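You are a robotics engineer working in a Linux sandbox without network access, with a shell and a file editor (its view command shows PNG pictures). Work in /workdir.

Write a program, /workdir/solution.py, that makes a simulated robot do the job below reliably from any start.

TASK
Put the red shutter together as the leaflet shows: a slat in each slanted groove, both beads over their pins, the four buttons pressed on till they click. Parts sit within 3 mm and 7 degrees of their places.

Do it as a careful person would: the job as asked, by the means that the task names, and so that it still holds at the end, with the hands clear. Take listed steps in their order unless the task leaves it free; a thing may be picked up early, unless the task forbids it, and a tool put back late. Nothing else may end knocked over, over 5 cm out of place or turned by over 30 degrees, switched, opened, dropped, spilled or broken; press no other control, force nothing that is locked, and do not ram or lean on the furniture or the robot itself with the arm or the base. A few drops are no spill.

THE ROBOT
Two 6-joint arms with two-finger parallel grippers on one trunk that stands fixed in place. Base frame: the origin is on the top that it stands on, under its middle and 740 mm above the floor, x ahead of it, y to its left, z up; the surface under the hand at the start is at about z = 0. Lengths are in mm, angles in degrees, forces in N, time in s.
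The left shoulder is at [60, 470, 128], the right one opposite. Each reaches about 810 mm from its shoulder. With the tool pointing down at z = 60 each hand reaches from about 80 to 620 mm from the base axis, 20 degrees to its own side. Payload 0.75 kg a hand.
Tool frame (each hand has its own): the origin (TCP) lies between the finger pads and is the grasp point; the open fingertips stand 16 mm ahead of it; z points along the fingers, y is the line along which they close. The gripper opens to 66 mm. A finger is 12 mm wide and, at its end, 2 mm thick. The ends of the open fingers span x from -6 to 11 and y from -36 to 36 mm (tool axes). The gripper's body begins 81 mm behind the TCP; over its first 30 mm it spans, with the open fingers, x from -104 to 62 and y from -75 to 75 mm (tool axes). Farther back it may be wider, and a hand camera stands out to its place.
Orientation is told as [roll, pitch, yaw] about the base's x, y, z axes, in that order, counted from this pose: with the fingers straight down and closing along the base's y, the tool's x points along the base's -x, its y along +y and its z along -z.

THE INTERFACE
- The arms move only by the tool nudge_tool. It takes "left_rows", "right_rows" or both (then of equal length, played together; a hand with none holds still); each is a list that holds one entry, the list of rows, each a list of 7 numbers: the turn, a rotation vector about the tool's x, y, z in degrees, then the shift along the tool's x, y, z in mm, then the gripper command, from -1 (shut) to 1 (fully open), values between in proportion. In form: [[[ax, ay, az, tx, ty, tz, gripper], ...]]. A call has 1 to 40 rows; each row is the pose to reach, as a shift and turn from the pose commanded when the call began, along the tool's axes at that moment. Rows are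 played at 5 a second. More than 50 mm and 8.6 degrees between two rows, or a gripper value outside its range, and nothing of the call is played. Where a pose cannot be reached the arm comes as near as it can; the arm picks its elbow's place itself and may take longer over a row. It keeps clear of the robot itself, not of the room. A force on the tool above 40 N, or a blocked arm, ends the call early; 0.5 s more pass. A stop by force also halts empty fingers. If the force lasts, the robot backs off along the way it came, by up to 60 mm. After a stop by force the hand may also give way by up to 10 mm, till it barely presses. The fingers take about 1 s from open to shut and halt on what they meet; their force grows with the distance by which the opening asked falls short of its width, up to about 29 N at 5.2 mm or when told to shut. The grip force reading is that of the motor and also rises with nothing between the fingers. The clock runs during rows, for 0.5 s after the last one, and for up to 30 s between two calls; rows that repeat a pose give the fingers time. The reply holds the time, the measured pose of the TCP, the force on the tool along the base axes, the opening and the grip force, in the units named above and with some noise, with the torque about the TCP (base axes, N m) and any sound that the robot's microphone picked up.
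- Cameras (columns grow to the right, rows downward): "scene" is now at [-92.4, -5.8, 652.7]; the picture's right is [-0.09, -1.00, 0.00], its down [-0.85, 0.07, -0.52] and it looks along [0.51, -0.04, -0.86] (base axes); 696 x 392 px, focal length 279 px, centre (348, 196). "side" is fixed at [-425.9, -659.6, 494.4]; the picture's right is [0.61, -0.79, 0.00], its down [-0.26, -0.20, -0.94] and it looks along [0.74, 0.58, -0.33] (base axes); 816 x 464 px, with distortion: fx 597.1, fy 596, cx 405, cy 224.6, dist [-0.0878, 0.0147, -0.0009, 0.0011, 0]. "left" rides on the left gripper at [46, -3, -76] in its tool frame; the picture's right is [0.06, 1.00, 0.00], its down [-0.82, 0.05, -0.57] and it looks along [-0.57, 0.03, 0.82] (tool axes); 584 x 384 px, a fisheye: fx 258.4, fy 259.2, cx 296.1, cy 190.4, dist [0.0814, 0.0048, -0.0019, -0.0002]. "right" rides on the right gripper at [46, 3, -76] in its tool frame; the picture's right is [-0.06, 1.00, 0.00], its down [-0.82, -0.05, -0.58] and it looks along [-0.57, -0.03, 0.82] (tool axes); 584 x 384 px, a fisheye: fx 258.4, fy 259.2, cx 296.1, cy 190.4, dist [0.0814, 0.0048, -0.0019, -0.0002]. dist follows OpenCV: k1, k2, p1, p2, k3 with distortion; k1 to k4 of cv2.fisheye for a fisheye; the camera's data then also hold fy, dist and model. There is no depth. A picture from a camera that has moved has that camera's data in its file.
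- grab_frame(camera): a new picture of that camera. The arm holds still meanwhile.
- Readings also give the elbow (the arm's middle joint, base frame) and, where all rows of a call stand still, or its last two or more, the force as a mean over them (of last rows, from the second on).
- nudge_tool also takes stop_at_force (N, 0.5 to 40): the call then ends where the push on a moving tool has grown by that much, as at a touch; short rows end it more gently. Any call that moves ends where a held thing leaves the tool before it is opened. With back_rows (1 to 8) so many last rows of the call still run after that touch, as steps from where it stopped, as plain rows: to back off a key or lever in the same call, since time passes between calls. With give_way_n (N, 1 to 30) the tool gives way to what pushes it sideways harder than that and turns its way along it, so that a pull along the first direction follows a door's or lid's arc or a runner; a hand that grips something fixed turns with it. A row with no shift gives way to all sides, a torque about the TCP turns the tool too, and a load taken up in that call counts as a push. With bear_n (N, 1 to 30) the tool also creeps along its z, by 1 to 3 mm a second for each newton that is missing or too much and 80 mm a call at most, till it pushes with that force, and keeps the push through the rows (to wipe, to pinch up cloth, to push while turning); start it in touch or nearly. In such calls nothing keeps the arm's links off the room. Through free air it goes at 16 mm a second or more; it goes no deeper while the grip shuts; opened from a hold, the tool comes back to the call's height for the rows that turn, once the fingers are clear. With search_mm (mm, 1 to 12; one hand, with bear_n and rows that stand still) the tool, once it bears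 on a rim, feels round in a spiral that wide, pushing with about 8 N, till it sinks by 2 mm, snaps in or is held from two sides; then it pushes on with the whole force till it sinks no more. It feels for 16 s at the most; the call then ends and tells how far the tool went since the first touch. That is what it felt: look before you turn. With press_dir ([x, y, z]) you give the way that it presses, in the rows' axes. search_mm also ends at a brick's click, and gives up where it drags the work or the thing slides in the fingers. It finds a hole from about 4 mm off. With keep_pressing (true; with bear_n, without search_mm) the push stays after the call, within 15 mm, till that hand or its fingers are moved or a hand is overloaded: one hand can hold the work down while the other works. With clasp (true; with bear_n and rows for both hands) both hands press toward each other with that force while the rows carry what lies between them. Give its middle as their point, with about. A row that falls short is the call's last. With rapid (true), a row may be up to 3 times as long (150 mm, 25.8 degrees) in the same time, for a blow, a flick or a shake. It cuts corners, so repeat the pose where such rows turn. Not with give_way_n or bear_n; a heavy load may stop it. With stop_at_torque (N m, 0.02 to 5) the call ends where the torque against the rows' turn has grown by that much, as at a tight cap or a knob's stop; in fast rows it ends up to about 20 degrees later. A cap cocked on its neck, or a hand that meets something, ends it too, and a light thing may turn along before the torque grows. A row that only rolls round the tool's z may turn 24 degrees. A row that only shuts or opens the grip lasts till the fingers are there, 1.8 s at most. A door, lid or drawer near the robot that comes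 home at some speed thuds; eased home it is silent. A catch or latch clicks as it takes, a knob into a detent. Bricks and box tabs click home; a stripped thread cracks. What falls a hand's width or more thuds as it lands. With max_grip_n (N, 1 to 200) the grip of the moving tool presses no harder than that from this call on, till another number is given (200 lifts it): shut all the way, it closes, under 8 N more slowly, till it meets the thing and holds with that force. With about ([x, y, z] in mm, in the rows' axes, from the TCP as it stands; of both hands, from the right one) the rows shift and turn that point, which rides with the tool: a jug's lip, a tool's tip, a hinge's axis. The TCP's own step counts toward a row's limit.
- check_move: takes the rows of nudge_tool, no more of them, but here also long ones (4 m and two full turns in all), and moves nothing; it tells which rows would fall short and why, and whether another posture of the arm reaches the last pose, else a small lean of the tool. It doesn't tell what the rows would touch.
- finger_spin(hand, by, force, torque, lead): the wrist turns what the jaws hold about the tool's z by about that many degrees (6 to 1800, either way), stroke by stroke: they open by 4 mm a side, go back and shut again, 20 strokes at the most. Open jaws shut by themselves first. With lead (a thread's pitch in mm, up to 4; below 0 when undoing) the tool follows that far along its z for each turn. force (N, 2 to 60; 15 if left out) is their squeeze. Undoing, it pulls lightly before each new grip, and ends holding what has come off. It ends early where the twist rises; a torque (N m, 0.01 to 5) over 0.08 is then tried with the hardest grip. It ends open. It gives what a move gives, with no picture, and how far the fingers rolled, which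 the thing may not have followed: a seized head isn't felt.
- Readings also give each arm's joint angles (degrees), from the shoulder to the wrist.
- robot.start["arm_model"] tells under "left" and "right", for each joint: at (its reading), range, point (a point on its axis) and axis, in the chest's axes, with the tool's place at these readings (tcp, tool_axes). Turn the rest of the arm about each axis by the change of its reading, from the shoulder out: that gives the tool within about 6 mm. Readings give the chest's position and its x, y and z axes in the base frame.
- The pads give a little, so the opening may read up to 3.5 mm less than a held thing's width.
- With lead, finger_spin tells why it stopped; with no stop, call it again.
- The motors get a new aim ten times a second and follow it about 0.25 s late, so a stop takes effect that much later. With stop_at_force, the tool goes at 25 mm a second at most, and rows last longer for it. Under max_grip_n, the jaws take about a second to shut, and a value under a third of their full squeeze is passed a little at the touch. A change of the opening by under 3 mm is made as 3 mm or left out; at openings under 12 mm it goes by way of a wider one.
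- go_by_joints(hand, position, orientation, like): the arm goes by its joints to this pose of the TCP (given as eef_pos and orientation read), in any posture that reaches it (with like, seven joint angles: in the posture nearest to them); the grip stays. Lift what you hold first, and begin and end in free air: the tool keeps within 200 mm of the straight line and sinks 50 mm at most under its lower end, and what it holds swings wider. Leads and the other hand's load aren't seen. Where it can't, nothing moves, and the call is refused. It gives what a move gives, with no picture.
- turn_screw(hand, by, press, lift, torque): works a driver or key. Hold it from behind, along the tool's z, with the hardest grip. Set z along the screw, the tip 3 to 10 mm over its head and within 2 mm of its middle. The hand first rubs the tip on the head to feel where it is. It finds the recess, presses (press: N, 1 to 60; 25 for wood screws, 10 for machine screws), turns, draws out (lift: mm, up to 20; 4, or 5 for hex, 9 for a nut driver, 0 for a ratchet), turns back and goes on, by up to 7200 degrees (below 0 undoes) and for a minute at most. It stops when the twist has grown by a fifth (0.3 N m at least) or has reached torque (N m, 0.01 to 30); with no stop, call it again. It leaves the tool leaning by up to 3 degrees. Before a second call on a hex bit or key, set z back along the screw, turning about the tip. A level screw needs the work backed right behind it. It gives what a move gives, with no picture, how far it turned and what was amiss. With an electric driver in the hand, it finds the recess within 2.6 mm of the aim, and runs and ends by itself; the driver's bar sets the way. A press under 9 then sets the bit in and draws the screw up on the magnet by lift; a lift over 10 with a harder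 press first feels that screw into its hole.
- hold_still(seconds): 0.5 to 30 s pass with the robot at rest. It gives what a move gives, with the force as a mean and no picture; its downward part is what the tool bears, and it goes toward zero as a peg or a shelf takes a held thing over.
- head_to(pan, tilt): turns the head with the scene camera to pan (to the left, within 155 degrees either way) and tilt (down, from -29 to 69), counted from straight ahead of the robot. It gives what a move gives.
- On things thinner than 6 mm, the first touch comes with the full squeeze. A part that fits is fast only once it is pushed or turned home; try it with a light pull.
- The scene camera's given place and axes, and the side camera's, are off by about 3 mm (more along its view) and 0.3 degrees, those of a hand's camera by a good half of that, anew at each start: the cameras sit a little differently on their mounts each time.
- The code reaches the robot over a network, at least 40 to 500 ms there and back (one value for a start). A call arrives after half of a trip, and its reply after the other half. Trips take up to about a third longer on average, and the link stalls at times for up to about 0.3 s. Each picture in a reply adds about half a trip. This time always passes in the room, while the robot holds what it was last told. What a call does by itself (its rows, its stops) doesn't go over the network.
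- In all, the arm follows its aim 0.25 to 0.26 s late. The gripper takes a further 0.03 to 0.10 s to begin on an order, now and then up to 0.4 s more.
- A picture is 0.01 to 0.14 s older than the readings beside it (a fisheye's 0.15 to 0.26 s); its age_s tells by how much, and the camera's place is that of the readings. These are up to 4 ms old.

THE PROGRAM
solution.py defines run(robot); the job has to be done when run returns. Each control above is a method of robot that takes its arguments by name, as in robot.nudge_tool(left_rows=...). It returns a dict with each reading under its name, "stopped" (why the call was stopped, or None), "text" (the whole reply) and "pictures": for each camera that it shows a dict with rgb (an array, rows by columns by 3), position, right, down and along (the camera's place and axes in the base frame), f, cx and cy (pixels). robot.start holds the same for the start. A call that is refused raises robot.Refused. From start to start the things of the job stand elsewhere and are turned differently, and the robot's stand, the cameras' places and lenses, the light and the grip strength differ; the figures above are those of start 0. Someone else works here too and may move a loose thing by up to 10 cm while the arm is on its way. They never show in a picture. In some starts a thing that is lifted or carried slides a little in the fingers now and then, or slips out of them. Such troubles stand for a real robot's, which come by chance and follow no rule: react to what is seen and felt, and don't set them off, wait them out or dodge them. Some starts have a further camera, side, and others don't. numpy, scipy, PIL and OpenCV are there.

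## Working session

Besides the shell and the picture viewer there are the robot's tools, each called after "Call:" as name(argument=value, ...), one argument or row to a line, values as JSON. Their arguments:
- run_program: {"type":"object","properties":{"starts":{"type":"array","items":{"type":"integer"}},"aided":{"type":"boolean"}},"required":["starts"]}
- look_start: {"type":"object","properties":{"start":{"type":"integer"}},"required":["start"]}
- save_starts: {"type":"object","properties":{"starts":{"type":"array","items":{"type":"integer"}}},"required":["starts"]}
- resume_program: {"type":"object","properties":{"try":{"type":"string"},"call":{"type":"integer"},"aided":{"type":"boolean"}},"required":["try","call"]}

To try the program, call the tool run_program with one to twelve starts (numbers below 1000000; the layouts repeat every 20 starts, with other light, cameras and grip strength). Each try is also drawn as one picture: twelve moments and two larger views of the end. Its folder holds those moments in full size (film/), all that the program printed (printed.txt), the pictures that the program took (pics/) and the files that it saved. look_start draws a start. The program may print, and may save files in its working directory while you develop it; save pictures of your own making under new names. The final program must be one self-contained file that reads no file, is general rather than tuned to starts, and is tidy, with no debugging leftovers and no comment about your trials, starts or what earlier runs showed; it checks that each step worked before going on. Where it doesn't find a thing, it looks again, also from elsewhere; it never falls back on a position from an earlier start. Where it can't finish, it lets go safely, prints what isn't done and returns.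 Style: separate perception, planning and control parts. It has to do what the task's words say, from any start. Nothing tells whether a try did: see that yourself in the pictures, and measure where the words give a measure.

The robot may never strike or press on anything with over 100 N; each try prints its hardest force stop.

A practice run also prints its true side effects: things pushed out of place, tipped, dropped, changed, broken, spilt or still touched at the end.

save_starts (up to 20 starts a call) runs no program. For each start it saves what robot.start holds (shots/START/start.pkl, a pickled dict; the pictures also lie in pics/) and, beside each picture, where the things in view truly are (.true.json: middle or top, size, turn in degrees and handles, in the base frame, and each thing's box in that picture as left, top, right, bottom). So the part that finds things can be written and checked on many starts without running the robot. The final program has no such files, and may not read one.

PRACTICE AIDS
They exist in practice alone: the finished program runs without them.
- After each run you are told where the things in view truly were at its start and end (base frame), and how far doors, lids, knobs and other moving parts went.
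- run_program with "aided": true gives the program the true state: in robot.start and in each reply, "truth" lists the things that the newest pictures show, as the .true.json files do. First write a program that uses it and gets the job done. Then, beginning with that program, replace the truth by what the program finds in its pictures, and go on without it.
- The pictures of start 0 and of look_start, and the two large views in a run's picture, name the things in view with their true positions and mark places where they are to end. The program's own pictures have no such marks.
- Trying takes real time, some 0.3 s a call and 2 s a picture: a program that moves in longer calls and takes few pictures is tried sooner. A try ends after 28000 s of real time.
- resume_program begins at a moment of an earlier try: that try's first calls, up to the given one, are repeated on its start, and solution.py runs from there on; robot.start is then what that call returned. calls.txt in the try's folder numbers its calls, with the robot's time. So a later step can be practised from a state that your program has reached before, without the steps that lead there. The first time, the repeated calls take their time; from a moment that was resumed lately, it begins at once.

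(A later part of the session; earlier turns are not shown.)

```bash
cd /workdir && cat src/e_kinematics.py src/f_planning.py src/f_z_plans.py
```

```text
# ============================== planning ==============================

JOINTS = [0, 1, 3, 4, 5, 6]                 # the readings hold a seventh joint that never moves


class Chain:
    """Forward and inverse kinematics of one arm, in the base frame."""

    def __init__(self, model, chest, mount):
        self.home = np.array(model["at"])[JOINTS]
        self.limits = np.array(model["range"])[JOINTS]
        self.axes = unit(np.array(model["axis"])[JOINTS]) @ chest[:3, :3].T
        self.points = apply(chest, np.array(model["point"])[JOINTS])
        self.tool = chest @ from_axes(np.array(model["tool_axes"]).T, model["tcp"])
        self.shoulder, elbow, wrist = self.points[[1, 2, 4]]
        self.upper, self.fore, self.hand = norm(elbow - self.shoulder), norm(wrist - elbow), norm(self.tool[:3, 3] - wrist)
        self.home_fold = self.fold(wrist)
        self.offsets, self.stand, self.mount, self.as_read = np.zeros(6), np.eye(4), mount, self

    def corrected(self, errors):
        """This arm with errors in its joints' zeros, its camera's seat and its stand."""
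        out = copy.copy(self)
        out.offsets, out.mount = errors[:6], self.mount @ pose(errors[6:9], errors[9:12])
        out.stand = pose(self.shoulder + errors[12:15], errors[15:18]) @ pose(-self.shoulder)
        return out

    def frames(self, q):
        """The tool's pose, and each joint's axis and a point on it."""
        t, axes, points = self.stand, np.empty((6, 3)), np.empty((6, 3))
        for j, angle in enumerate(q + self.offsets - self.home):
            axes[j], points[j] = t[:3, :3] @ self.axes[j], apply(t, self.points[j])
            step = turned(self.axes[j] * angle)
            step[:3, 3] = self.points[j] - step[:3, :3] @ self.points[j]
            t = t @ step
        return t @ self.tool, axes, points

    def forward(self, q):
        return self.frames(q)[0]

    def jacobian(self, q):
        tool, axes, points = self.frames(q)
        return tool, np.vstack([np.radians(np.cross(axes, tool[:3, 3] - points)).T, axes.T])

    def fold(self, wrist):
        """Bearing, lean of the upper arm and bend of the elbow that bring the wrist to this point."""
        way = wrist - self.shoulder
        span = np.clip(norm(way), 30, self.upper + self.fore - 0.1)
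        lean = np.arccos(way[2] / norm(way)) - np.arccos((self.upper ** 2 + span ** 2 - self.fore ** 2) / (2 * self.upper * span))
        bend = np.arccos((span ** 2 - self.upper ** 2 - self.fore ** 2) / (2 * self.upper * self.fore))
        return np.degrees([np.arctan2(way[1], way[0]) * np.sign(self.axes[0, 2]), lean, bend])

    def posture(self, target):
        """Joint angles for this pose, with the elbow up and the wrist bent forward; or None."""
        wrist = apply(inv(self.stand) @ target, -Z * self.hand)
        if norm(wrist - self.shoulder) > self.upper + self.fore - 1:
            return None
        q = np.r_[self.home[:3] + self.fold(wrist) - self.home_fold, 0, 0, 0]
        straight, axes, _ = self.frames(q - self.offsets)
        signs = np.sign([axes[3] @ straight[:3, 2], axes[4] @ straight[:3, 1], axes[5] @ straight[:3, 2]])
        turn = Rotation.from_matrix(straight[:3, :3].T @ target[:3, :3] @ turned((0, 1e-3, 0))[:3, :3])
        q[3:] = turn.as_euler("ZYZ", degrees=True) * signs
        if q[4] < 0:
            q[3:] = q[3] + 180, -q[4], q[5] + 180
        return self.solve(target, (q - self.offsets + 180) % 360 - 180)

    def solve(self, target, q):
        """Joint angles near q that give this pose, or None."""
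        q, scale = np.array(q, float), np.array([1, 1, 1, 4, 4, 4.0])
        for _ in range(25):
            tool, jacobian = self.jacobian(q)
            error = gap(tool, target) * scale
            if norm(error) < 0.01:
                return q
            jacobian = jacobian * scale[:, None]
            step = np.linalg.solve(jacobian.T @ jacobian + 0.02 * np.eye(6), jacobian.T @ error)
            q += step * min(1, 15 / np.abs(step).max())
        return None

    def ease(self, q):
        """Degrees to the nearest joint limit, stretched elbow or straight wrist."""
        return min((q - self.limits[:, 0]).min(), (self.limits[:, 1] - q).min(),
                   q[2] - self.home[2] + self.home_fold[2] - 12, q[4] - 12)

    def loads(self, q):
        """Roughly the torque of the arm's weight about each joint, in N m."""
        tool, axes, points = self.frames(q)
        masses = [(1, 0.8, 0.3 * points[1] + 0.7 * points[2]), (2, 0.6, 0.5 * (points[2] + points[4])),
                  (4, 0.9, 0.5 * (points[4] + tool[:3, 3]))]
        out = np.zeros(6)
        for last, mass, place in masses:
            arms = np.cross(place - points[:last + 1], -Z * mass * 9.81e-3)
            out[:last + 1] += (arms * axes[:last + 1]).sum(1)
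        return out


class Calibration:
    """How the arms truly stand against their readings, and where the frame is: learnt from the hands' pictures."""

    ARM_SPREAD = [2.5] * 6 + [1.5, 1.5, 2, 0.2, 0.2, 0.2] + [1.2, 1.2, 1.2, 0.2, 0.2, 0.01]
    SPREAD = np.array(ARM_SPREAD * 2 + [5, 5, 0.4, 0.03, 0.03, 0.5])
    FLOOR = np.diag([0.35] * 3 + [0.07] * 3) ** 2

    def __init__(self, arms, frame):
        self.arms, self.first_frame = arms, frame
        self.values, self.sightings = np.zeros(len(self.SPREAD)), []

    def chain(self, arm, values):
        return arm.model.corrected(values[18 * self.arms.index(arm):][:18])

    def frame(self, values=None):
        return nudged(self.first_frame, (self.values if values is None else values)[-6:])

    def count(self, arm):
        return sum(sighting[0] is arm for sighting in self.sightings)

    def learn_grip(self, arm, seen):
        """A gripped part, seen at this pose from the camera, lies midway between the fingers."""
        self.learn(arm, lambda values: (self.chain(arm, values).mount @ seen)[1:2, 3] / 0.3)

    def learn_frame(self, arm, joints, fit):
        weight = np.linalg.inv(np.linalg.cholesky(fit.covariance + self.FLOOR))

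        def misfit(values):
            chain = self.chain(arm, values)
            off = inv(chain.forward(joints) @ chain.mount) @ self.frame(values) @ inv(fit.seen)
            return weight @ np.r_[off[:3, 3], turn_of(off)]

        self.learn(arm, misfit)

    def learn(self, arm, misfit):
        self.sightings.append([arm, misfit, None])
        young = self.count(arm) < 5
        for _ in range(3):
            information, pull = np.diag(self.SPREAD ** -2), self.values / self.SPREAD ** 2
            for sighting in self.sightings:
                errors = sighting[1](self.values)
                fresh = young and sighting[0] is arm
                if fresh or sighting[2] is None:
                    steps = 0.01 * np.eye(len(self.values))
                    sighting[2] = np.stack([sighting[1](self.values + step) - errors for step in steps], 1) / 0.01
                trust = 1 if fresh else 1 / (1 + errors @ errors / 60)
                information = information + trust * sighting[2].T @ sighting[2]
                pull = pull + trust * sighting[2].T @ errors
            self.values = self.values - np.linalg.solve(information, pull)
        for each in self.arms:
            each.chain = self.chain(each, self.values)


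class Blocked(Exception):
    """A step cannot be done from here."""


class GiveUp(Exception):
    """The job cannot be finished."""


def rod(a, b, width):
    along = unit(b - a)
    across = unit(np.cross(along, X if abs(along[2]) > 0.9 else Z))
    return Box(from_axes(np.array([along, across, np.cross(along, across)]).T, (a + b) / 2), (norm(b - a), width, width))


HAND_BODY = [Box.between((-27, -76, -97), (27, 76, -68)),        # the fingers' rail, in the tool's axes
             Box.between((27, -9, -92), (62, 9, -68)),           # the camera
             Box.between((-104, -24, -142), (-27, 24, -90)),     # the bracket across from it
             Box.between((-40, -34, -230), (32, 34, -97))]       # the wrist


def finger_slices(opening, marks):
    """The fingers are wedges: for each, blocks between these distances from its tip."""
    return [Box.between((-4 - 0.42 * min(far, 58), s * opening / 2, 16 - near),
                        (8 + 0.48 * min(far, 58), s * (opening / 2 + min(2 + 0.43 * far, 25)), 16 - far))
            for s in (1, -1) for near, far in marks]


@functools.lru_cache(maxsize=None)
def hand_points(opening):
    slices = finger_slices(opening, [(s, s) for s in (0, 5, 10, 15, 21, 28, 36, 46, 58, 72)])
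    return np.vstack([block.surface(16) for block in HAND_BODY + slices])


def arm_blocks(chain, q, opening):
    tool, _, points = chain.frames(q)
    hand = HAND_BODY + finger_slices(opening, ((0, 8), (8, 20), (20, 38), (38, 84)))
    return [rod(points[1], points[2], 90), rod(points[2], points[4], 70)] + [block.moved(tool) for block in hand]


def pillar(foot, width, height):
    return [Box(pose(foot + Z * height / 2, (0, 0, yaw)), (width, 0.27 * width, height)) for yaw in range(0, 180, 30)]


def robot_feet(chains):
    """What the camera post and the arms stand on."""
    blocks = pillar(np.zeros(3), 104, 55) + [Box.between((-40, -40, 55), (40, 40, 115))]
    for chain in chains:
        foot = chain.shoulder * [1, 1, 0]
        blocks += pillar(foot, 204, 10) + pillar(foot, 132, 82) + pillar(foot, 110, 170)
        blocks.append(Box.between(foot + (-200, -55, 0), foot + (-60, 55, 62)))
    return blocks


class Space:
    """The room as one arm has to mind it, with this opening and this load (a block in the tool's axes)."""

    def __init__(self, chain, blocks, opening, load=None):
        self.chain = chain
        self.points = hand_points(round(opening))
        self.load = np.empty((0, 3)) if load is None else load.surface(12)
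        self.back = np.array([inv(block.place) for block in blocks])
        self.half = np.array([block.half for block in blocks])

    def room(self, points, most=45.0):
        """How far these points are from the nearest block."""
        middle = points.mean(0)
        reach = np.linalg.norm(points - middle, axis=1).max() + most
        near = box_distance(self.back[:, :3, :3] @ middle + self.back[:, :3, 3], self.half) < reach
        local = points @ self.back[near, :3, :3].transpose(0, 2, 1) + self.back[near, None, :3, 3]
        return box_distance(local, self.half[near, None]).min(initial=most)

    def clearance(self, q, with_load=True):
        tool, _, joints = self.chain.frames(q)
        points = apply(tool, np.vstack([self.points, self.load]) if with_load else self.points)
        forearm = joints[2] + np.linspace(0, 1, 9)[:, None] * (joints[4] - joints[2])
        upper = rod(joints[1], joints[2], 80)
        least = min(points[:, 2].min(), self.room(points), self.room(forearm, 77) - 32, upper.distance(points).min())
        return min(least, self.leeway(q)) if norm(tool[:3, 3] - self.chain.shoulder) < 300 else least

    def leeway(self, q):
        """How far the hand is from the ring round the arm's foot that the robot keeps it out of."""
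        x, y, z = (apply(self.chain.as_read.forward(q), hand_points(66)) - self.chain.shoulder * [1, 1, 0]).T
        return box_distance(np.c_[np.hypot(x, y), z - 64], np.array([110, 22])).min()

    def allows(self, tool, clearance, ease=4.0, with_load=True):
        """The posture for this pose if it is easy and clear enough, else None."""
        q = self.chain.posture(tool)
        return q if q is not None and self.chain.ease(q) >= ease and self.clearance(q, with_load) >= clearance else None

    def line(self, q, target):
        """Postures along the straight way from q to a pose, or None."""
        path = [q]
        for tool in steps_between(self.chain.forward(q), target, 14, 3):
            q = self.chain.solve(tool, q)
            if q is None or self.chain.ease(q) < min(1, self.chain.ease(path[0]) - 1) or np.abs(q - path[-1]).max() > 20:
                return None
            path.append(q)
        return path

    @staticmethod
    def swing(a, b):
        return list(np.linspace(a, b, 2 + int(np.abs(b - a).max() / 2)))

    def is_clear(self, path, margin=16.0):
        """Whether the path keeps the margin, or near its ends at least as much room as they have."""
        places = np.array([self.chain.forward(q)[:3, 3] for q in path])
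        ends = [self.clearance(path[i]) - 1.5 + 0.2 * np.maximum(np.linalg.norm(places - places[i], axis=1) - 25, 0)
                for i in (0, -1)]
        needed = np.minimum(margin, np.minimum(*ends))
        return all(self.clearance(q) >= least for q, least in zip(path, needed))

    def exits(self, q):
        """Ways out of a posture into freer air: none, or upward and toward the shoulder."""
        yield [q]
        tool = self.chain.forward(q)
        inward = unit((self.chain.shoulder - tool[:3, 3]) * [1, 1, 0])
        for up, back in ((35, 0), (70, 0), (35, 50), (70, 60), (130, 30), (130, 120), (200, 100), (60, -80), (150, -100)):
            path = self.line(q, shifted(tool, Z * up + inward * back))
            if path and self.is_clear(path):
                yield path

    def route(self, q, goal, by_way_of):
        """A clear path between two postures."""
        direct = self.line(q, self.chain.forward(goal))
        if direct and np.abs(direct[-1] - goal).max() < 5 and self.is_clear(direct):
            return direct
        pairs = sorted(((a, b[::-1]) for b in list(self.exits(goal)) for a in list(self.exits(q))),
                       key=lambda pair: len(pair[0]) + len(pair[1]))
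        for middle in [[]] + [[posture] for posture in by_way_of]:
            for out, into in pairs:
                stops = [out[-1]] + middle + [into[0]]
                across = [p for a, b in zip(stops, stops[1:]) for p in self.swing(a, b)]
                if self.is_clear(across):
                    return out + across + into
        raise Blocked("no clear way for the arm")


OPENINGS = {"slat": 24.0, "bead": 35.0, "button": 34.0}       # the fingers as they come down on a part
RELEASES = {"slat": 14.0, "bead": 35.0, "button": 28.0}       # and as they let it go
LEANS = {"slat": (0, 10, 20), "bead": (0, 12), "button": (0, 14, 28, -14, -28, -40)}
LOOK_FROM, WIDE = 50.0, 66.0


def hold(kind, lean):
    """A part's pose in the tool's axes: fingers across its y, leaning so that they point toward its +x."""
    tips = {"slat": (-34, 0, -2), "bead": (-94, 0, -3.2), "button": (0.1 * lean, 0, -5.2 + 0.1 * abs(lean))}[kind]
    return inv(pose(tips, (0, -lean, 0)) @ tool_pose((0, 0, 0)) @ pose((-2, 0, -16)))


def backed(tool, by=LOOK_FROM):
    return tool @ pose((0, 0, -by))


class Way:
    """How an arm holds a part at one place: the turn of the part's axes about their z, and the fingers' lean."""

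    def __init__(self, arm, spin, lean, merit):
        self.arm, self.spin, self.lean, self.merit = arm, turned((0, 0, spin)), lean, merit


class Planner:
    """Chooses arms, grips and paths."""

    def __init__(self, bench):
        self.bench, self.failed = bench, []         # failed: the tool's poses in grips that came to nothing

    def other(self, arm):
        return self.bench.arms[arm is self.bench.arms[0]]

    def space(self, arm, opening=None, without=(), alone=False):
        other, blocks = self.other(arm), self.bench.obstacles(without)
        if not alone:
            blocks += arm_blocks(other.chain, other.joints(), other.gap())
        load = Box(arm.held, SIZES[arm.part.kind]) if arm.part else None
        return Space(arm.chain, blocks, arm.gap() if opening is None else opening, load)

    @staticmethod
    def rest(arm, ahead=210, out=0, height=230):
        x, y, _ = arm.chain.shoulder
        return arm.chain.posture(tool_pose((x + ahead, y + np.sign(y) * out, height)))

    def viewpoint(self, point, across):
        """An arm and a posture from which its camera sees this point, with the fingers' line near that direction."""
        arms = sorted(self.bench.arms, key=lambda arm: norm(arm.chain.shoulder - point))
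        spaces = [self.space(arm, WIDE, alone=True) for arm in arms]
        for lean, distance in ((0, 190), (18, 190), (0, 140), (35, 170), (50, 150)):
            for arm, space in zip(arms, spaces):
                options = []
                for bearing, spin in itertools.product(range(0, 360 if lean else 1, 45), range(0, 360, 30)):
                    tool = pose(point, lean * turned((0, 0, bearing))[:3, 0]) @ tool_pose((0, 0, 0), (0, 0, spin)) @ pose((30, 0, -distance))
                    q = space.allows(tool, 25, 8)
                    if q is not None:
                        options.append((100 * abs(tool[:3, 1] @ across) - abs(q[5]) / 10, q))
                if options:
                    return arm, max(options, key=lambda option: option[0])[1]
        raise Blocked("no arm can look there")

    @staticmethod
    def merit(space, tools, least, ease):
        """How comfortable the worst of these poses is; None if one is out of reach or too tight."""
        worst = np.inf
        for tool in tools:
            q = space.chain.posture(tool)
            if q is None or space.chain.ease(q) < ease:
                return None
            clearance = space.clearance(q, with_load=False)
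            if clearance < least:
                return None
            worst = min(worst, min(space.chain.ease(q), 20) + 3 * min(clearance, 4) - abs(q[5]) / 30)
        return worst

    def ways(self, arm, kind, place, opening, heights=None, without=(), grip=None):
        """The best way for each lean in which this arm can hold a part at this place, or for a given grip.

        The hand has to get there from these heights, or else along its fingers."""
        space, best = self.space(arm, opening, without, alone=True), {}
        grips = {lean: hold(kind, lean) for lean in LEANS[kind]} if grip is None else {0: grip}
        for (lean, held), spin in itertools.product(grips.items(), range(0, 360, 20 if kind == "button" else 180)):
            tool = place @ turned((0, 0, spin)) @ inv(held)
            if any(norm(gap(tool, other)) < 12 for other in self.failed):
                continue
            tools = [shifted(tool, place[:3, 2] * h) for h in heights] if heights else [tool, backed(tool)]
            merit = self.merit(space, tools, -4 if kind == "bead" else 0, 6 if grip is None else 2)
            if merit is not None and (lean not in best or merit - abs(lean) / 4 > best[lean].merit):
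                best[lean] = Way(arm, spin, lean, merit - abs(lean) / 4)
        return sorted(best.values(), key=lambda way: -way.merit)

    def takes(self, part):
        return [way for arm in self.bench.arms for way in self.ways(arm, part.kind, part.place, OPENINGS[part.kind], without=[part])]

    def puts(self, arm, kind, seat, grip=None):
        heights = {"slat": (24, 58), "bead": (3, 35), "button": (0, 30)}[kind]
        return self.ways(arm, kind, self.bench.frame @ seat, RELEASES[kind], heights, grip=grip)

    def options(self, parts, seats):
        """For each part and seat, the best take and put: in one grip if that can be."""
        puts, table = [[way for arm in self.bench.arms for way in self.puts(arm, parts[0].kind, seat)] for seat in seats], {}
        for part in parts:
            takes = self.takes(part)
            for index, ends in enumerate(puts):
                pairs = [(a.merit + b.merit - (0 if (a.arm, a.lean) == (b.arm, b.lean) else 100), a, b) for a in takes for b in ends]
                if pairs:
                    table[part, index] = max(pairs, key=lambda pair: pair[0])
        return table

    def choose(self, kind, seats):
        """The part, its seat and the way to take it, for the next step."""
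        parts = self.bench.loose(kind)
        table = self.options(parts, seats)
        if not table:
            raise Blocked(f"no {kind} is in reach")
        best = (-np.inf, None)
        for order in itertools.permutations(parts + [None] * (len(seats) - len(parts)), len(seats)):
            pairs = [pair for pair in zip(order, range(len(seats))) if pair in table]
            total = sum(table[pair][0] + 1000 for pair in pairs)
            if pairs and total > best[0]:
                best = (total, pairs[0])
        part, index = best[1]
        return part, seats[index], table[part, index][1]

    def free_spot(self, arm, seat=None):
        """A pose on the bare table where the arm can set its part down; if a seat is given, one grip has to reach both."""
        kind = arm.part.kind
        space, here = self.space(arm, alone=True), arm.place()[:3, 3]
        ends = [] if seat is None else [(way.arm, way.lean) for each in self.bench.arms for way in self.puts(each, kind, seat)]
        places = [pose((x, y, SIZES[kind][2] / 2), (0, 0, yaw)) for x in range(60, 461, 40) for y in range(-400, 401, 40)
                  for yaw in ((0,) if kind == "button" else (0, 90))]
        rooms = [space.room(Box(place, SIZES[kind]).surface(12), 50) for place in places]
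        for room, place in sorted(zip(rooms, places), key=lambda spot: norm(spot[1][:3, 3] - here) - 12 * spot[0]):
            ways = room > 8 and self.ways(arm, kind, place, OPENINGS[kind], (6, LOOK_FROM), grip=arm.held)
            if ways and (seat is None or any((way.arm, way.lean) in ends for way in self.takes(Part(kind, place)))):
                return place @ ways[0].spin
        raise Blocked(f"no room to set the {kind} down")

    def meeting(self, giver, taker, given, taken):
        """Where the giver is to show its part so that the taker can grip it; given and taken are its poses in their tools."""
        spaces, options = [self.space(arm, alone=True) for arm in (giver, taker)], []
        side = np.sign(giver.chain.shoulder[1])
        for x, z, spin in itertools.product((260, 320, 380), (210, 250, 300), range(0, 360, 30)):
            place = pose((x, 0, z), (-90 * side, 0, 0)) @ turned((0, 0, spin))
            tools = [place @ inv(given), place @ inv(taken), backed(place @ inv(taken))]
            postures = [arm.chain.posture(tool) for arm, tool in zip((giver, taker, taker), tools)]
            if all(q is not None and giver.chain.ease(q) > 15 for q in postures):
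                twist = max(np.abs(q[[3, 5]]).max() for q in postures)
                options.append((z + 2 * twist, place, postures))
        for _, place, postures in sorted(options, key=lambda option: option[0]):
            if all(space.clearance(q) > 30 for space, q in zip(spaces + spaces[1:], postures)):
                return place
        raise Blocked("no place to pass the part from hand to hand")
```

```bash
cd /workdir && cat src/g_arm.py
```

```text
# ============================== control ==============================

CAMERA_SEATS = {"left": (46.4, -2.8, -76.0), "right": (46.4, 2.8, -76.0)}        # in the tools' axes


class Link:
    """The robot, with its newest readings."""

    def __init__(self, robot):
        self.robot, self.reading, self.clicked = robot, dict(robot.start), False
        self.chest = from_axes(np.array(robot.start["chest axes"]).T, robot.start["chest position"])

    def call(self, name, **arguments):
        try:
            reply = getattr(self.robot, name)(**arguments)
        except self.robot.Refused as refusal:
            raise Blocked(str(refusal)) from refusal
        self.reading.update(reply)
        self.clicked |= any(sound in str(reply.get("heard", "")) for sound in ("click", "snap"))
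        return reply

    def picture(self, camera):
        return View(self.call("grab_frame", camera=camera)["pictures"][camera])


class Friction:
    """How far each joint's aim has to lead it, from its load and the way it moves; learnt as the arm lands."""

    USUAL = np.array([[0, 0.14, 0, 0], [-0.1, 0.2, -0.15, 0.09], [-0.1, 0.2, -0.1, 0.03],
                      [0, 0.15, -0.2, 0], [0.05, 0.17, -0.2, 0], [0, 0.17, 0, 0]])
    SPREAD, NOISE = np.array([0.08, 0.08, 0.03, 0.03]), 0.1

    def __init__(self):
        self.factors = self.USUAL.copy()
        self.doubt = np.tile(np.diag(self.SPREAD ** 2), (6, 1, 1))

    @staticmethod
    def terms(loads, way):
        return np.stack([np.ones(6), way, loads, way * np.abs(loads)], 1)

    def lead(self, loads, way):
        return (self.factors * self.terms(loads, way)).sum(1)

    def learn(self, loads, way, lead):
        surprise = np.clip(lead - self.lead(loads, way), -0.3, 0.3)
        for j, terms in enumerate(self.terms(loads, way)):
            if way[j]:
                self.doubt[j, :2, :2] += np.eye(2) * 0.012 ** 2
                gain = self.doubt[j] @ terms / (terms @ self.doubt[j] @ terms + self.NOISE ** 2)
                self.factors[j] += gain * surprise[j]
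                self.doubt[j] -= np.outer(gain, terms @ self.doubt[j])


class Arm:
    """One arm: `model` is the arm as its readings tell it, `chain` as it truly is."""

    STIFFNESS = np.radians([60, 245, 225, 57, 85, 10])          # N m a degree

    def __init__(self, link, side):
        self.link, self.side = link, side
        self.aim, self.aim_known = self.read(), False
        mount = inv(self.aim) @ View(link.robot.start["pictures"][side]).place
        mount[:3, 3] = CAMERA_SEATS[side]
        self.model = self.chain = Chain(link.reading["arm_model"][side], link.chest, mount)
        self.friction = Friction()
        self.opening, self.part, self.held = self.width(), None, None

    def value(self, name):
        return self.link.reading[f"{self.side}_{name}"]

    def read(self):
        return tool_pose(self.value("eef_pos"), self.value("orientation"))

    def width(self):
        return self.value("width")

    def gap(self):
        return max(self.opening, self.width())

    def joints(self):
        rough = np.array(self.value("joint angles"))[JOINTS]
        exact = self.model.solve(self.read(), rough)
        return rough if exact is None or np.abs(exact - rough).max() > 3 else exact

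    def place(self):
        return self.chain.forward(self.joints())

    def look(self):
        view = self.link.picture(self.side)
        view.joints = self.joints()
        self.locate(view)
        return view

    def locate(self, view):
        view.tool = self.chain.forward(view.joints)
        view.place = view.tool @ self.chain.mount

    def aim_for(self, q, way=np.zeros(6), push=None):
        """The aim that brings the joints there, moving that way; push is a point and a force to bring to bear on it."""
        aim = q + self.friction.lead(self.model.loads(q), way)
        if push is not None:
            _, axes, points = self.chain.frames(q)
            aim = aim + (np.cross(push[0] - points, push[1]) * axes).sum(1) / 1000 / self.STIFFNESS
        return self.model.forward(aim)

    def renew_aim(self):
        """Sets the aim afresh to where the arm is; for free air."""
        aim = self.aim_for(self.joints())
        angles = Rotation.from_matrix(aim[:3, :3] @ DOWN).as_euler("xyz", degrees=True)
        self.link.call("go_by_joints", hand=self.side, position=aim[:3, 3].tolist(), orientation=angles.tolist(),
                       like=list(self.value("joint angles")))
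        self.aim, self.aim_known = aim, True

    def play(self, aims, **options):
        """Plays these aims, one a row. Tells whether all of them were played."""
        grip = float(np.clip(self.opening / 33 - 1, -1, 1))
        aims = [step for a, b in zip([self.aim, *aims], aims) for step in steps_between(a, b, 48, 8)]
        for first in range(0, len(aims), 40):
            some = aims[first:first + 40]
            steps = [inv(self.aim) @ aim for aim in some]
            rows = [[*turn_of(step).tolist(), *step[:3, 3].tolist(), grip] for step in steps]
            reply = self.link.call("nudge_tool", **{f"{self.side}_rows": [rows]}, **options)
            self.aim = some[-1]
            if reply["stopped"] or "short by" in reply["text"]:
                self.aim, self.aim_known = self.aim_for(self.joints()), False
                return False
        return True

    def paced(self, path, pace):
        """The path cut into rows of at most so many millimetres, with a gentle start and end."""
        poses = [self.chain.forward(q) for q in path]
        steps = np.array([gap(a, b) for a, b in zip(poses, poses[1:])])
        costs = np.maximum(np.linalg.norm(steps[:, :3], axis=1) / pace, np.linalg.norm(steps[:, 3:], axis=1) / 6.5)
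        marks = np.r_[0, np.cumsum(costs + 1e-6)]
        shares = np.r_[0.5, np.ones(int(np.ceil(max(marks[-1] - 1.1, 0)))), 0.4, 0.2]
        stops = np.r_[0, np.cumsum(shares)] / shares.sum() * marks[-1]
        return np.stack([np.interp(stops, marks, joint) for joint in np.transpose(path)], 1)

    def follow(self, path, pace=38.0, free=True, **options):
        """Goes along a path of postures, each joint's aim leading it by its friction."""
        rows = self.paced(path, pace)
        changes = np.diff(rows, axis=0)
        moves = np.abs(changes).sum(0) > 0.07
        ways = np.sign(changes) * moves
        aims = [self.aim_for(q, way) for q, way in zip([rows[0], *rows[1:], rows[-1]], [ways[0], *ways, ways[-1]])]
        done = self.play(aims, **options)
        if done and free:
            read, loads = self.joints(), self.model.loads(rows[-1])
            slid = np.abs(rows[-1] - rows[max(-5, -len(rows))]) > 0.5
            aimed = self.model.solve(self.aim, read)
            if self.aim_known and aimed is not None:
                self.friction.learn(loads, ways[-1] * slid, aimed - read)
        return done

    def push(self, point, force):
        """Brings this force to bear on a point that the hand touches."""
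        q = self.joints()
        way = np.sign(np.linalg.solve(self.chain.jacobian(q)[1], np.r_[force, 0, 0, 0])) * [0, 1, 1, 0, 0, 0]
        return self.play([self.aim_for(q, way, (point, force))] * 2)

    def grip(self, opening, rows=2):
        self.opening = opening
        self.play([self.aim] * rows)
```

```bash
cd /workdir && cat src/h_job.py
```

```text
class Fitting:
    """How a kind of part is lowered into its seat.

    ends: the points of it that go in first; within: how well they have to be lined up; heights over the seat: where it
    is lined up, where it is lowered to, what it has to get below there, and where it is let go; aside: how far from the
    seat the frame is sighted."""

    def __init__(self, ends, within, heights, aside=0.0):
        self.ends, self.within, self.aside = np.array(ends, float), within, aside
        self.above, self.trial, self.caught, self.last = heights

    def offsets(self, place, part):
        return apply(inv(place) @ part, self.ends) - self.ends


FITTINGS = {"slat": Fitting([(79, 0, -18), (-79, 0, -18)], (0.5, 1.2, 2), (47, 31, 34.5, 22)),
            "bead": Fitting([(130, 0, 0), (-130, 0, 0)], (0.7, 0.7, 2), (25, 13, 17.5, 2), aside=50),
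            "button": Fitting([(0, 0, -8)], (0.45, 0.45, 2), (14, 5.5, 8.2, 2))}
TRIES = [(0, 0, 0), (0, 0, 0), (-1, 0, 0), (0, -0.7, 0), (1, 0, 0), (-1, 0.7, 0)]       # shifts of the aim, try by try
SETBACKS, STEPS = 25, 120           # so many at the most before the job is given up


class Job:
    """The steps of the leaflet."""

    def __init__(self, robot):
        self.link = Link(robot)
        self.arms = [Arm(self.link, side) for side in ("left", "right")]
        self.bench = Bench(View(robot.start["pictures"]["scene"]), self.arms)
        self.planner = Planner(self.bench)
        self.misses = 0             # how often the part in hand has missed its seat
        self.trail = None           # where a part was lost that has not been looked for yet
        self.unchecked = None       # the arm, the part and the tool's pose of a release that has not been checked yet

    # ---- moves

    def travel(self, arm, path, **options):
        done = arm.follow(path, **options)
        self.check_grip(arm)
        return done

    def go(self, arm, target):
        """Takes an arm to a pose or a posture, round whatever is in the way."""
        goal = arm.chain.posture(target) if np.shape(target) == (4, 4) else target
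        if goal is None:
            raise Blocked("a pose is out of reach")
        if np.abs(arm.joints() - goal).max() < 1:
            return
        if not arm.aim_known:
            arm.renew_aim()
        if not self.travel(arm, self.planner.space(arm).route(arm.joints(), goal, [self.planner.rest(arm)])):
            raise Blocked("an arm was stopped on its way")

    def straight(self, arm, *targets, pace=10.0, **options):
        path, space = [arm.joints()], self.planner.space(arm)
        for target in targets:
            leg = space.line(path[-1], target)
            if leg is None:
                raise Blocked("a pose is out of reach")
            path += leg[1:]
        return self.travel(arm, path, pace=pace, **options)

    def park(self, arm):
        self.go(arm, self.planner.rest(arm))

    # ---- getting ready, and finding things

    def prepare(self):
        if not self.bench.find_frame(View(self.link.robot.start["pictures"]["scene"])):
            raise Blocked("the frame is not to be seen")
        self.link.call("head_to", pan=0, tilt=62)
        for arm in self.arms:
            self.park(arm)
        self.bench.find_frame(self.link.picture("scene"))
        for arm in self.arms:
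            self.calibrate(arm)
            self.park(arm)
        self.survey(*SEATS)

    def calibrate(self, arm):
        side = np.sign(arm.chain.shoulder[1])
        for x, y, z, roll, pitch, yaw in ((-50, 130, 190, 0, 0, -30), (-70, 90, 130, -25, 0, 0), (-80, 140, 140, 0, -25, -80),
                                          (-20, 170, 130, 10, 20, 10), (-130, 110, 140, -15, -20, -20)):
            tool = self.bench.frame @ tool_pose((x, side * y, z), (side * roll, pitch, side * yaw))
            if self.planner.space(arm).allows(tool, 25) is not None:
                self.go(arm, tool)
                self.bench.see_frame(arm, arm.look())

    def survey(self, *kinds):
        """Looks for the parts that are not accounted for: with the scene camera, then closely with a hand's."""
        for arm in self.arms:
            self.park(arm)
        scene = self.link.picture("scene")
        for kind in kinds:
            visited = []
            for hint in self.bench.hints(scene, kind):
                point = hint.place[:3, 3]
                if self.bench.lacking(kind) and self.bench.is_new(hint) and all(norm(point - p) > 50 for p in visited):
                    visited.append(point)
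                    self.look_for(kind, point, hint.place[:3, 0 if kind == "bead" else 1])

    def look_for(self, kind, point, across=Y):
        try:
            arm, posture = self.planner.viewpoint(point, across)
            self.park(self.planner.other(arm))
            arm.opening = WIDE
            self.go(arm, posture)
        except Blocked:
            return
        self.bench.find(arm, arm.look(), kind, point)

    def search(self, kind):
        """Looks where a part was lost, then over the whole table from afar, then patch by patch."""
        trail, self.trail = self.trail, None
        if trail is not None:
            self.look_for(kind, trail * [1, 1, 0])
        if self.bench.lacking(kind):
            self.survey(kind)
        for x, y in itertools.product((60, 260, 460), range(-450, 451, 180)):
            if not self.bench.loose(kind):
                self.look_for(kind, np.array([x, y, 0.0]))
        if not self.bench.loose(kind):
            raise GiveUp(f"a {kind} is not to be found")

    def lose(self, part, near, why):
        self.bench.forget(part, near)
        self.trail = near
        raise Blocked(f"a {part.kind} {why}")

    # ---- taking a part

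    def check_grip(self, arm):
        if arm.part and not -4 < arm.width() - SIZES[arm.part.kind][1] < 3:
            part, arm.part = arm.part, None
            self.lose(part, (arm.place() @ arm.held)[:3, 3], "is not in the fingers")

    def take(self, part, seat, way):
        arm, held = way.arm, hold(part.kind, way.lean)
        self.park(self.planner.other(arm))
        part.place, part.seat = part.place @ way.spin, seat
        arm.opening = OPENINGS[part.kind]
        for _ in range(4):
            before = part.place
            self.go(arm, backed(before @ inv(held)))
            if not self.bench.see_loose(arm, arm.look(), part):
                self.lose(part, before[:3, 3], "is not where it was")
            if norm(gap(before, part.place)[:3]) < 8:
                break
        tool = part.place @ inv(held)
        self.planner.failed.append(tool)
        self.straight(arm, backed(tool, 26), tool)
        arm.grip(0)
        gripped = inv(arm.place()) @ part.place
        if norm(gripped[:3, 3] - held[:3, 3]) > 8 or not -4 < arm.width() - SIZES[part.kind][1] < 3:
            self.release(arm, OPENINGS[part.kind], -LOOK_FROM * tool[:3, 2])
            self.lose(part, part.place[:3, 3], "was not gripped")
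        self.planner.failed.pop()
        arm.part, arm.held = part, from_axes(held[:3, :3], gripped[:3, 3] * [1, 0, 1])
        self.straight(arm, backed(arm.place(), 45))

    def release(self, arm, opening, away):
        """Opens the fingers and draws them back by this shift."""
        arm.part = None
        arm.grip(opening)
        self.straight(arm, shifted(arm.place(), away))

    def pass_slat(self, giver):
        taker, part = self.planner.other(giver), giver.part
        held = hold("slat", next((way.lean for way in self.planner.puts(taker, "slat", part.seat)), 0))
        flip = turned((0, 180, 0))
        self.go(giver, self.planner.meeting(giver, taker, giver.held, held @ flip) @ inv(giver.held))
        self.bench.see_held(giver, giver.look())
        place = giver.place() @ giver.held @ flip
        taker.opening = 40
        self.go(taker, backed(place @ inv(held)))
        place = self.bench.see_offered(taker.look(), place)
        self.straight(taker, place @ inv(held))
        taker.grip(0)
        self.check_grip(giver)
        if not -4 < taker.width() - SLAT[1] < 3:
            self.release(taker, 40, -LOOK_FROM * taker.place()[:3, 2])
            raise Blocked("the other hand missed the slat")
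        taker.part, taker.held = part, held
        self.release(giver, 40, -LOOK_FROM * giver.place()[:3, 2])
        self.park(giver)

    def set_down(self, arm, seat=None):
        part = arm.part
        place = self.planner.free_spot(arm, seat)
        self.go(arm, lifted(place, LOOK_FROM) @ inv(arm.held))
        self.straight(arm, lifted(place, 10) @ inv(arm.held), place @ inv(arm.held), pace=6, free=False)
        part.place = place
        self.release(arm, OPENINGS[part.kind], Z * LOOK_FROM)

    # ---- putting a part in its place

    def deliver(self, arm):
        """Puts the held part in its seat, or gets it into another grip."""
        self.check_grip(arm)
        part = arm.part
        self.park(self.planner.other(arm))
        ways = self.planner.puts(arm, part.kind, part.seat, arm.held)
        if not ways and part.kind == "slat":
            self.pass_slat(arm)
        elif not ways:
            self.set_down(arm, part.seat)
        elif self.insert(arm, part.seat @ ways[0].spin):
            part.place, part.seated = self.bench.frame @ part.seat, True
            self.unchecked = (arm, part, arm.place())
            self.release(arm, RELEASES[part.kind], part.place[:3, 2] * 45)
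        else:
            self.misses += 1
            if part.kind == "button":       # a miss tilts it in the fingers
                self.set_down(arm, part.seat)
            raise Blocked(f"a {part.kind} missed its seat")

    def sight(self, arm, seat, fitting):
        """Looks at the frame and the held part; gives the seat's pose as seen from here."""
        aside = pose(-X * np.sign(seat[0, 3]) * fitting.aside)
        self.go(arm, self.bench.frame @ aside @ lifted(seat, fitting.above + 9) @ inv(arm.held))
        view = arm.look()
        frame = self.bench.see_frame(arm, view)
        self.bench.see_held(arm, view)
        return frame @ seat

    def gauge(self, arm, seat, fitting):
        """Stands the held button on the bead beside its pin, to see how it sits in the fingers; gives the seat's pose."""
        beside = self.bench.frame @ pose(-Y * np.sign(seat[1, 3]) * 32) @ seat
        self.go(arm, lifted(beside, 25) @ inv(arm.held))
        self.straight(arm, lifted(beside, 8) @ inv(arm.held), lifted(beside, -5) @ inv(arm.held), pace=4, free=False)
        self.bench.see_standing(arm, arm.look(), beside[2, 3])
        self.straight(arm, lifted(beside, fitting.above + 8) @ inv(arm.held), free=False)
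        return self.bench.frame @ seat

    def line_up(self, arm, place, fitting):
        self.straight(arm, lifted(place, 8) @ inv(arm.held), place @ inv(arm.held))
        for _ in range(4):
            if (np.abs(fitting.offsets(place, arm.place() @ arm.held)) < fitting.within).all():
                return
            self.straight(arm, place @ inv(arm.held))

    def insert(self, arm, seat):
        """Lowers the held part into its seat, or takes it up again if it misses. Tells whether it went in."""
        fitting, self.link.clicked = FITTINGS[arm.part.kind], False
        place = (self.gauge if arm.part.kind == "button" else self.sight)(arm, seat, fitting)
        place = place @ pose(TRIES[self.misses % len(TRIES)])
        self.line_up(arm, lifted(place, fitting.above), fitting)
        self.straight(arm, lifted(place, fitting.trial) @ inv(arm.held), pace=4, free=False)
        self.bench.see_held(arm, arm.look())
        heights = fitting.offsets(place, arm.place() @ arm.held)[:, 2]
        if heights.max() > fitting.caught:
            self.straight(arm, shifted(arm.place(), place[:3, 2] * (fitting.above + 9 - heights.min())), free=False)
            return False
        self.straight(arm, lifted(place, fitting.last) @ inv(arm.held), pace=4, free=False)
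        self.misses = 0
        return True

    def press(self, arm, part, forces):
        """Presses on a part's top with the shut fingertips, harder and harder till it clicks."""
        up, tool = part.place[:3, 2], arm.place()
        tip = apply(tool, (2 - np.clip(40 * tool[:3, 0] @ up, -5, 5), 0, 16))
        top = part.place[:3, 3] + up * SIZES[part.kind][2] / 2
        arm.grip(0)
        self.straight(arm, shifted(tool, top - tip + up * 14), shifted(tool, top - tip + up * 5))
        self.straight(arm, shifted(tool, top - tip), pace=3, free=False)
        for force in forces:
            if self.link.clicked or not arm.push(top, -up * force):
                break
        self.straight(arm, shifted(arm.place(), up * 40), free=False)

    def settle(self, arm, part, tool):
        """Sees that a part which was let go is in its seat, and presses it home if need be."""
        if part.kind != "bead":
            for height in (45, 90):
                self.go(arm, shifted(tool, part.place[:3, 2] * height))
                arm.grip(WIDE)
                off = self.bench.see_seated(arm, arm.look(), part)
                if off is not None:
                    break
            else:
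                self.unchecked = None
                self.lose(part, part.place[:3, 3], "is not in its seat")
            if part.kind == "slat" and off[2, 3] > 3:
                self.press(arm, part, (5, 10))
                raise Blocked("a slat had to be pushed home")
            if part.kind == "button" and not self.link.clicked:
                self.press(arm, part, (7, 12, 17, 22, 26, 29))
                if not self.link.clicked:
                    raise Blocked("a button did not click")
        self.unchecked = None

    # ---- the whole job

    def advance(self, kind):
        holder = next((arm for arm in self.arms if arm.part), None)
        if holder:
            self.deliver(holder)
        elif self.unchecked:
            self.settle(*self.unchecked)
        elif self.trail is not None or not self.bench.loose(kind):
            self.search(kind)
        else:
            seats = self.bench.free_seats(kind)
            self.take(*self.planner.choose(kind, seats[:1] if kind == "slat" else seats))

    def assemble(self):
        self.prepare()
        setbacks = 0
        for _ in range(STEPS):
            kinds = [kind for kind in SEATS if self.bench.free_seats(kind)]
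            if not kinds and not self.unchecked:
                return
            try:
                self.advance(kinds[0] if kinds else None)
            except Blocked as setback:
                print(f"Setback: {setback}.")
                setbacks += 1
                if setbacks > SETBACKS:
                    break
        raise GiveUp("too much went wrong")

    def withdraw(self):
        """Sets down what is held and takes the hands clear."""
        for step in (self.set_down, self.park):
            for arm in self.arms:
                try:
                    if arm.part or step == self.park:
                        step(arm)
                except Blocked as trouble:
                    print(f"The {arm.side} arm could not withdraw: {trouble}.")

    def report(self):
        for kind in SEATS:
            if self.bench.free_seats(kind):
                print(f"Not done: {len(self.bench.free_seats(kind))} of {COUNTS[kind]} {kind}s are not in place.")
        if self.unchecked:
            print(f"Not done: the last {self.unchecked[1].kind} is not known to be home.")


def run(robot):
    job = Job(robot)
    try:
        job.assemble()
    except (Blocked, GiveUp) as trouble:
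        print(f"Giving up: {trouble}.")
    job.withdraw()
    job.report()
```

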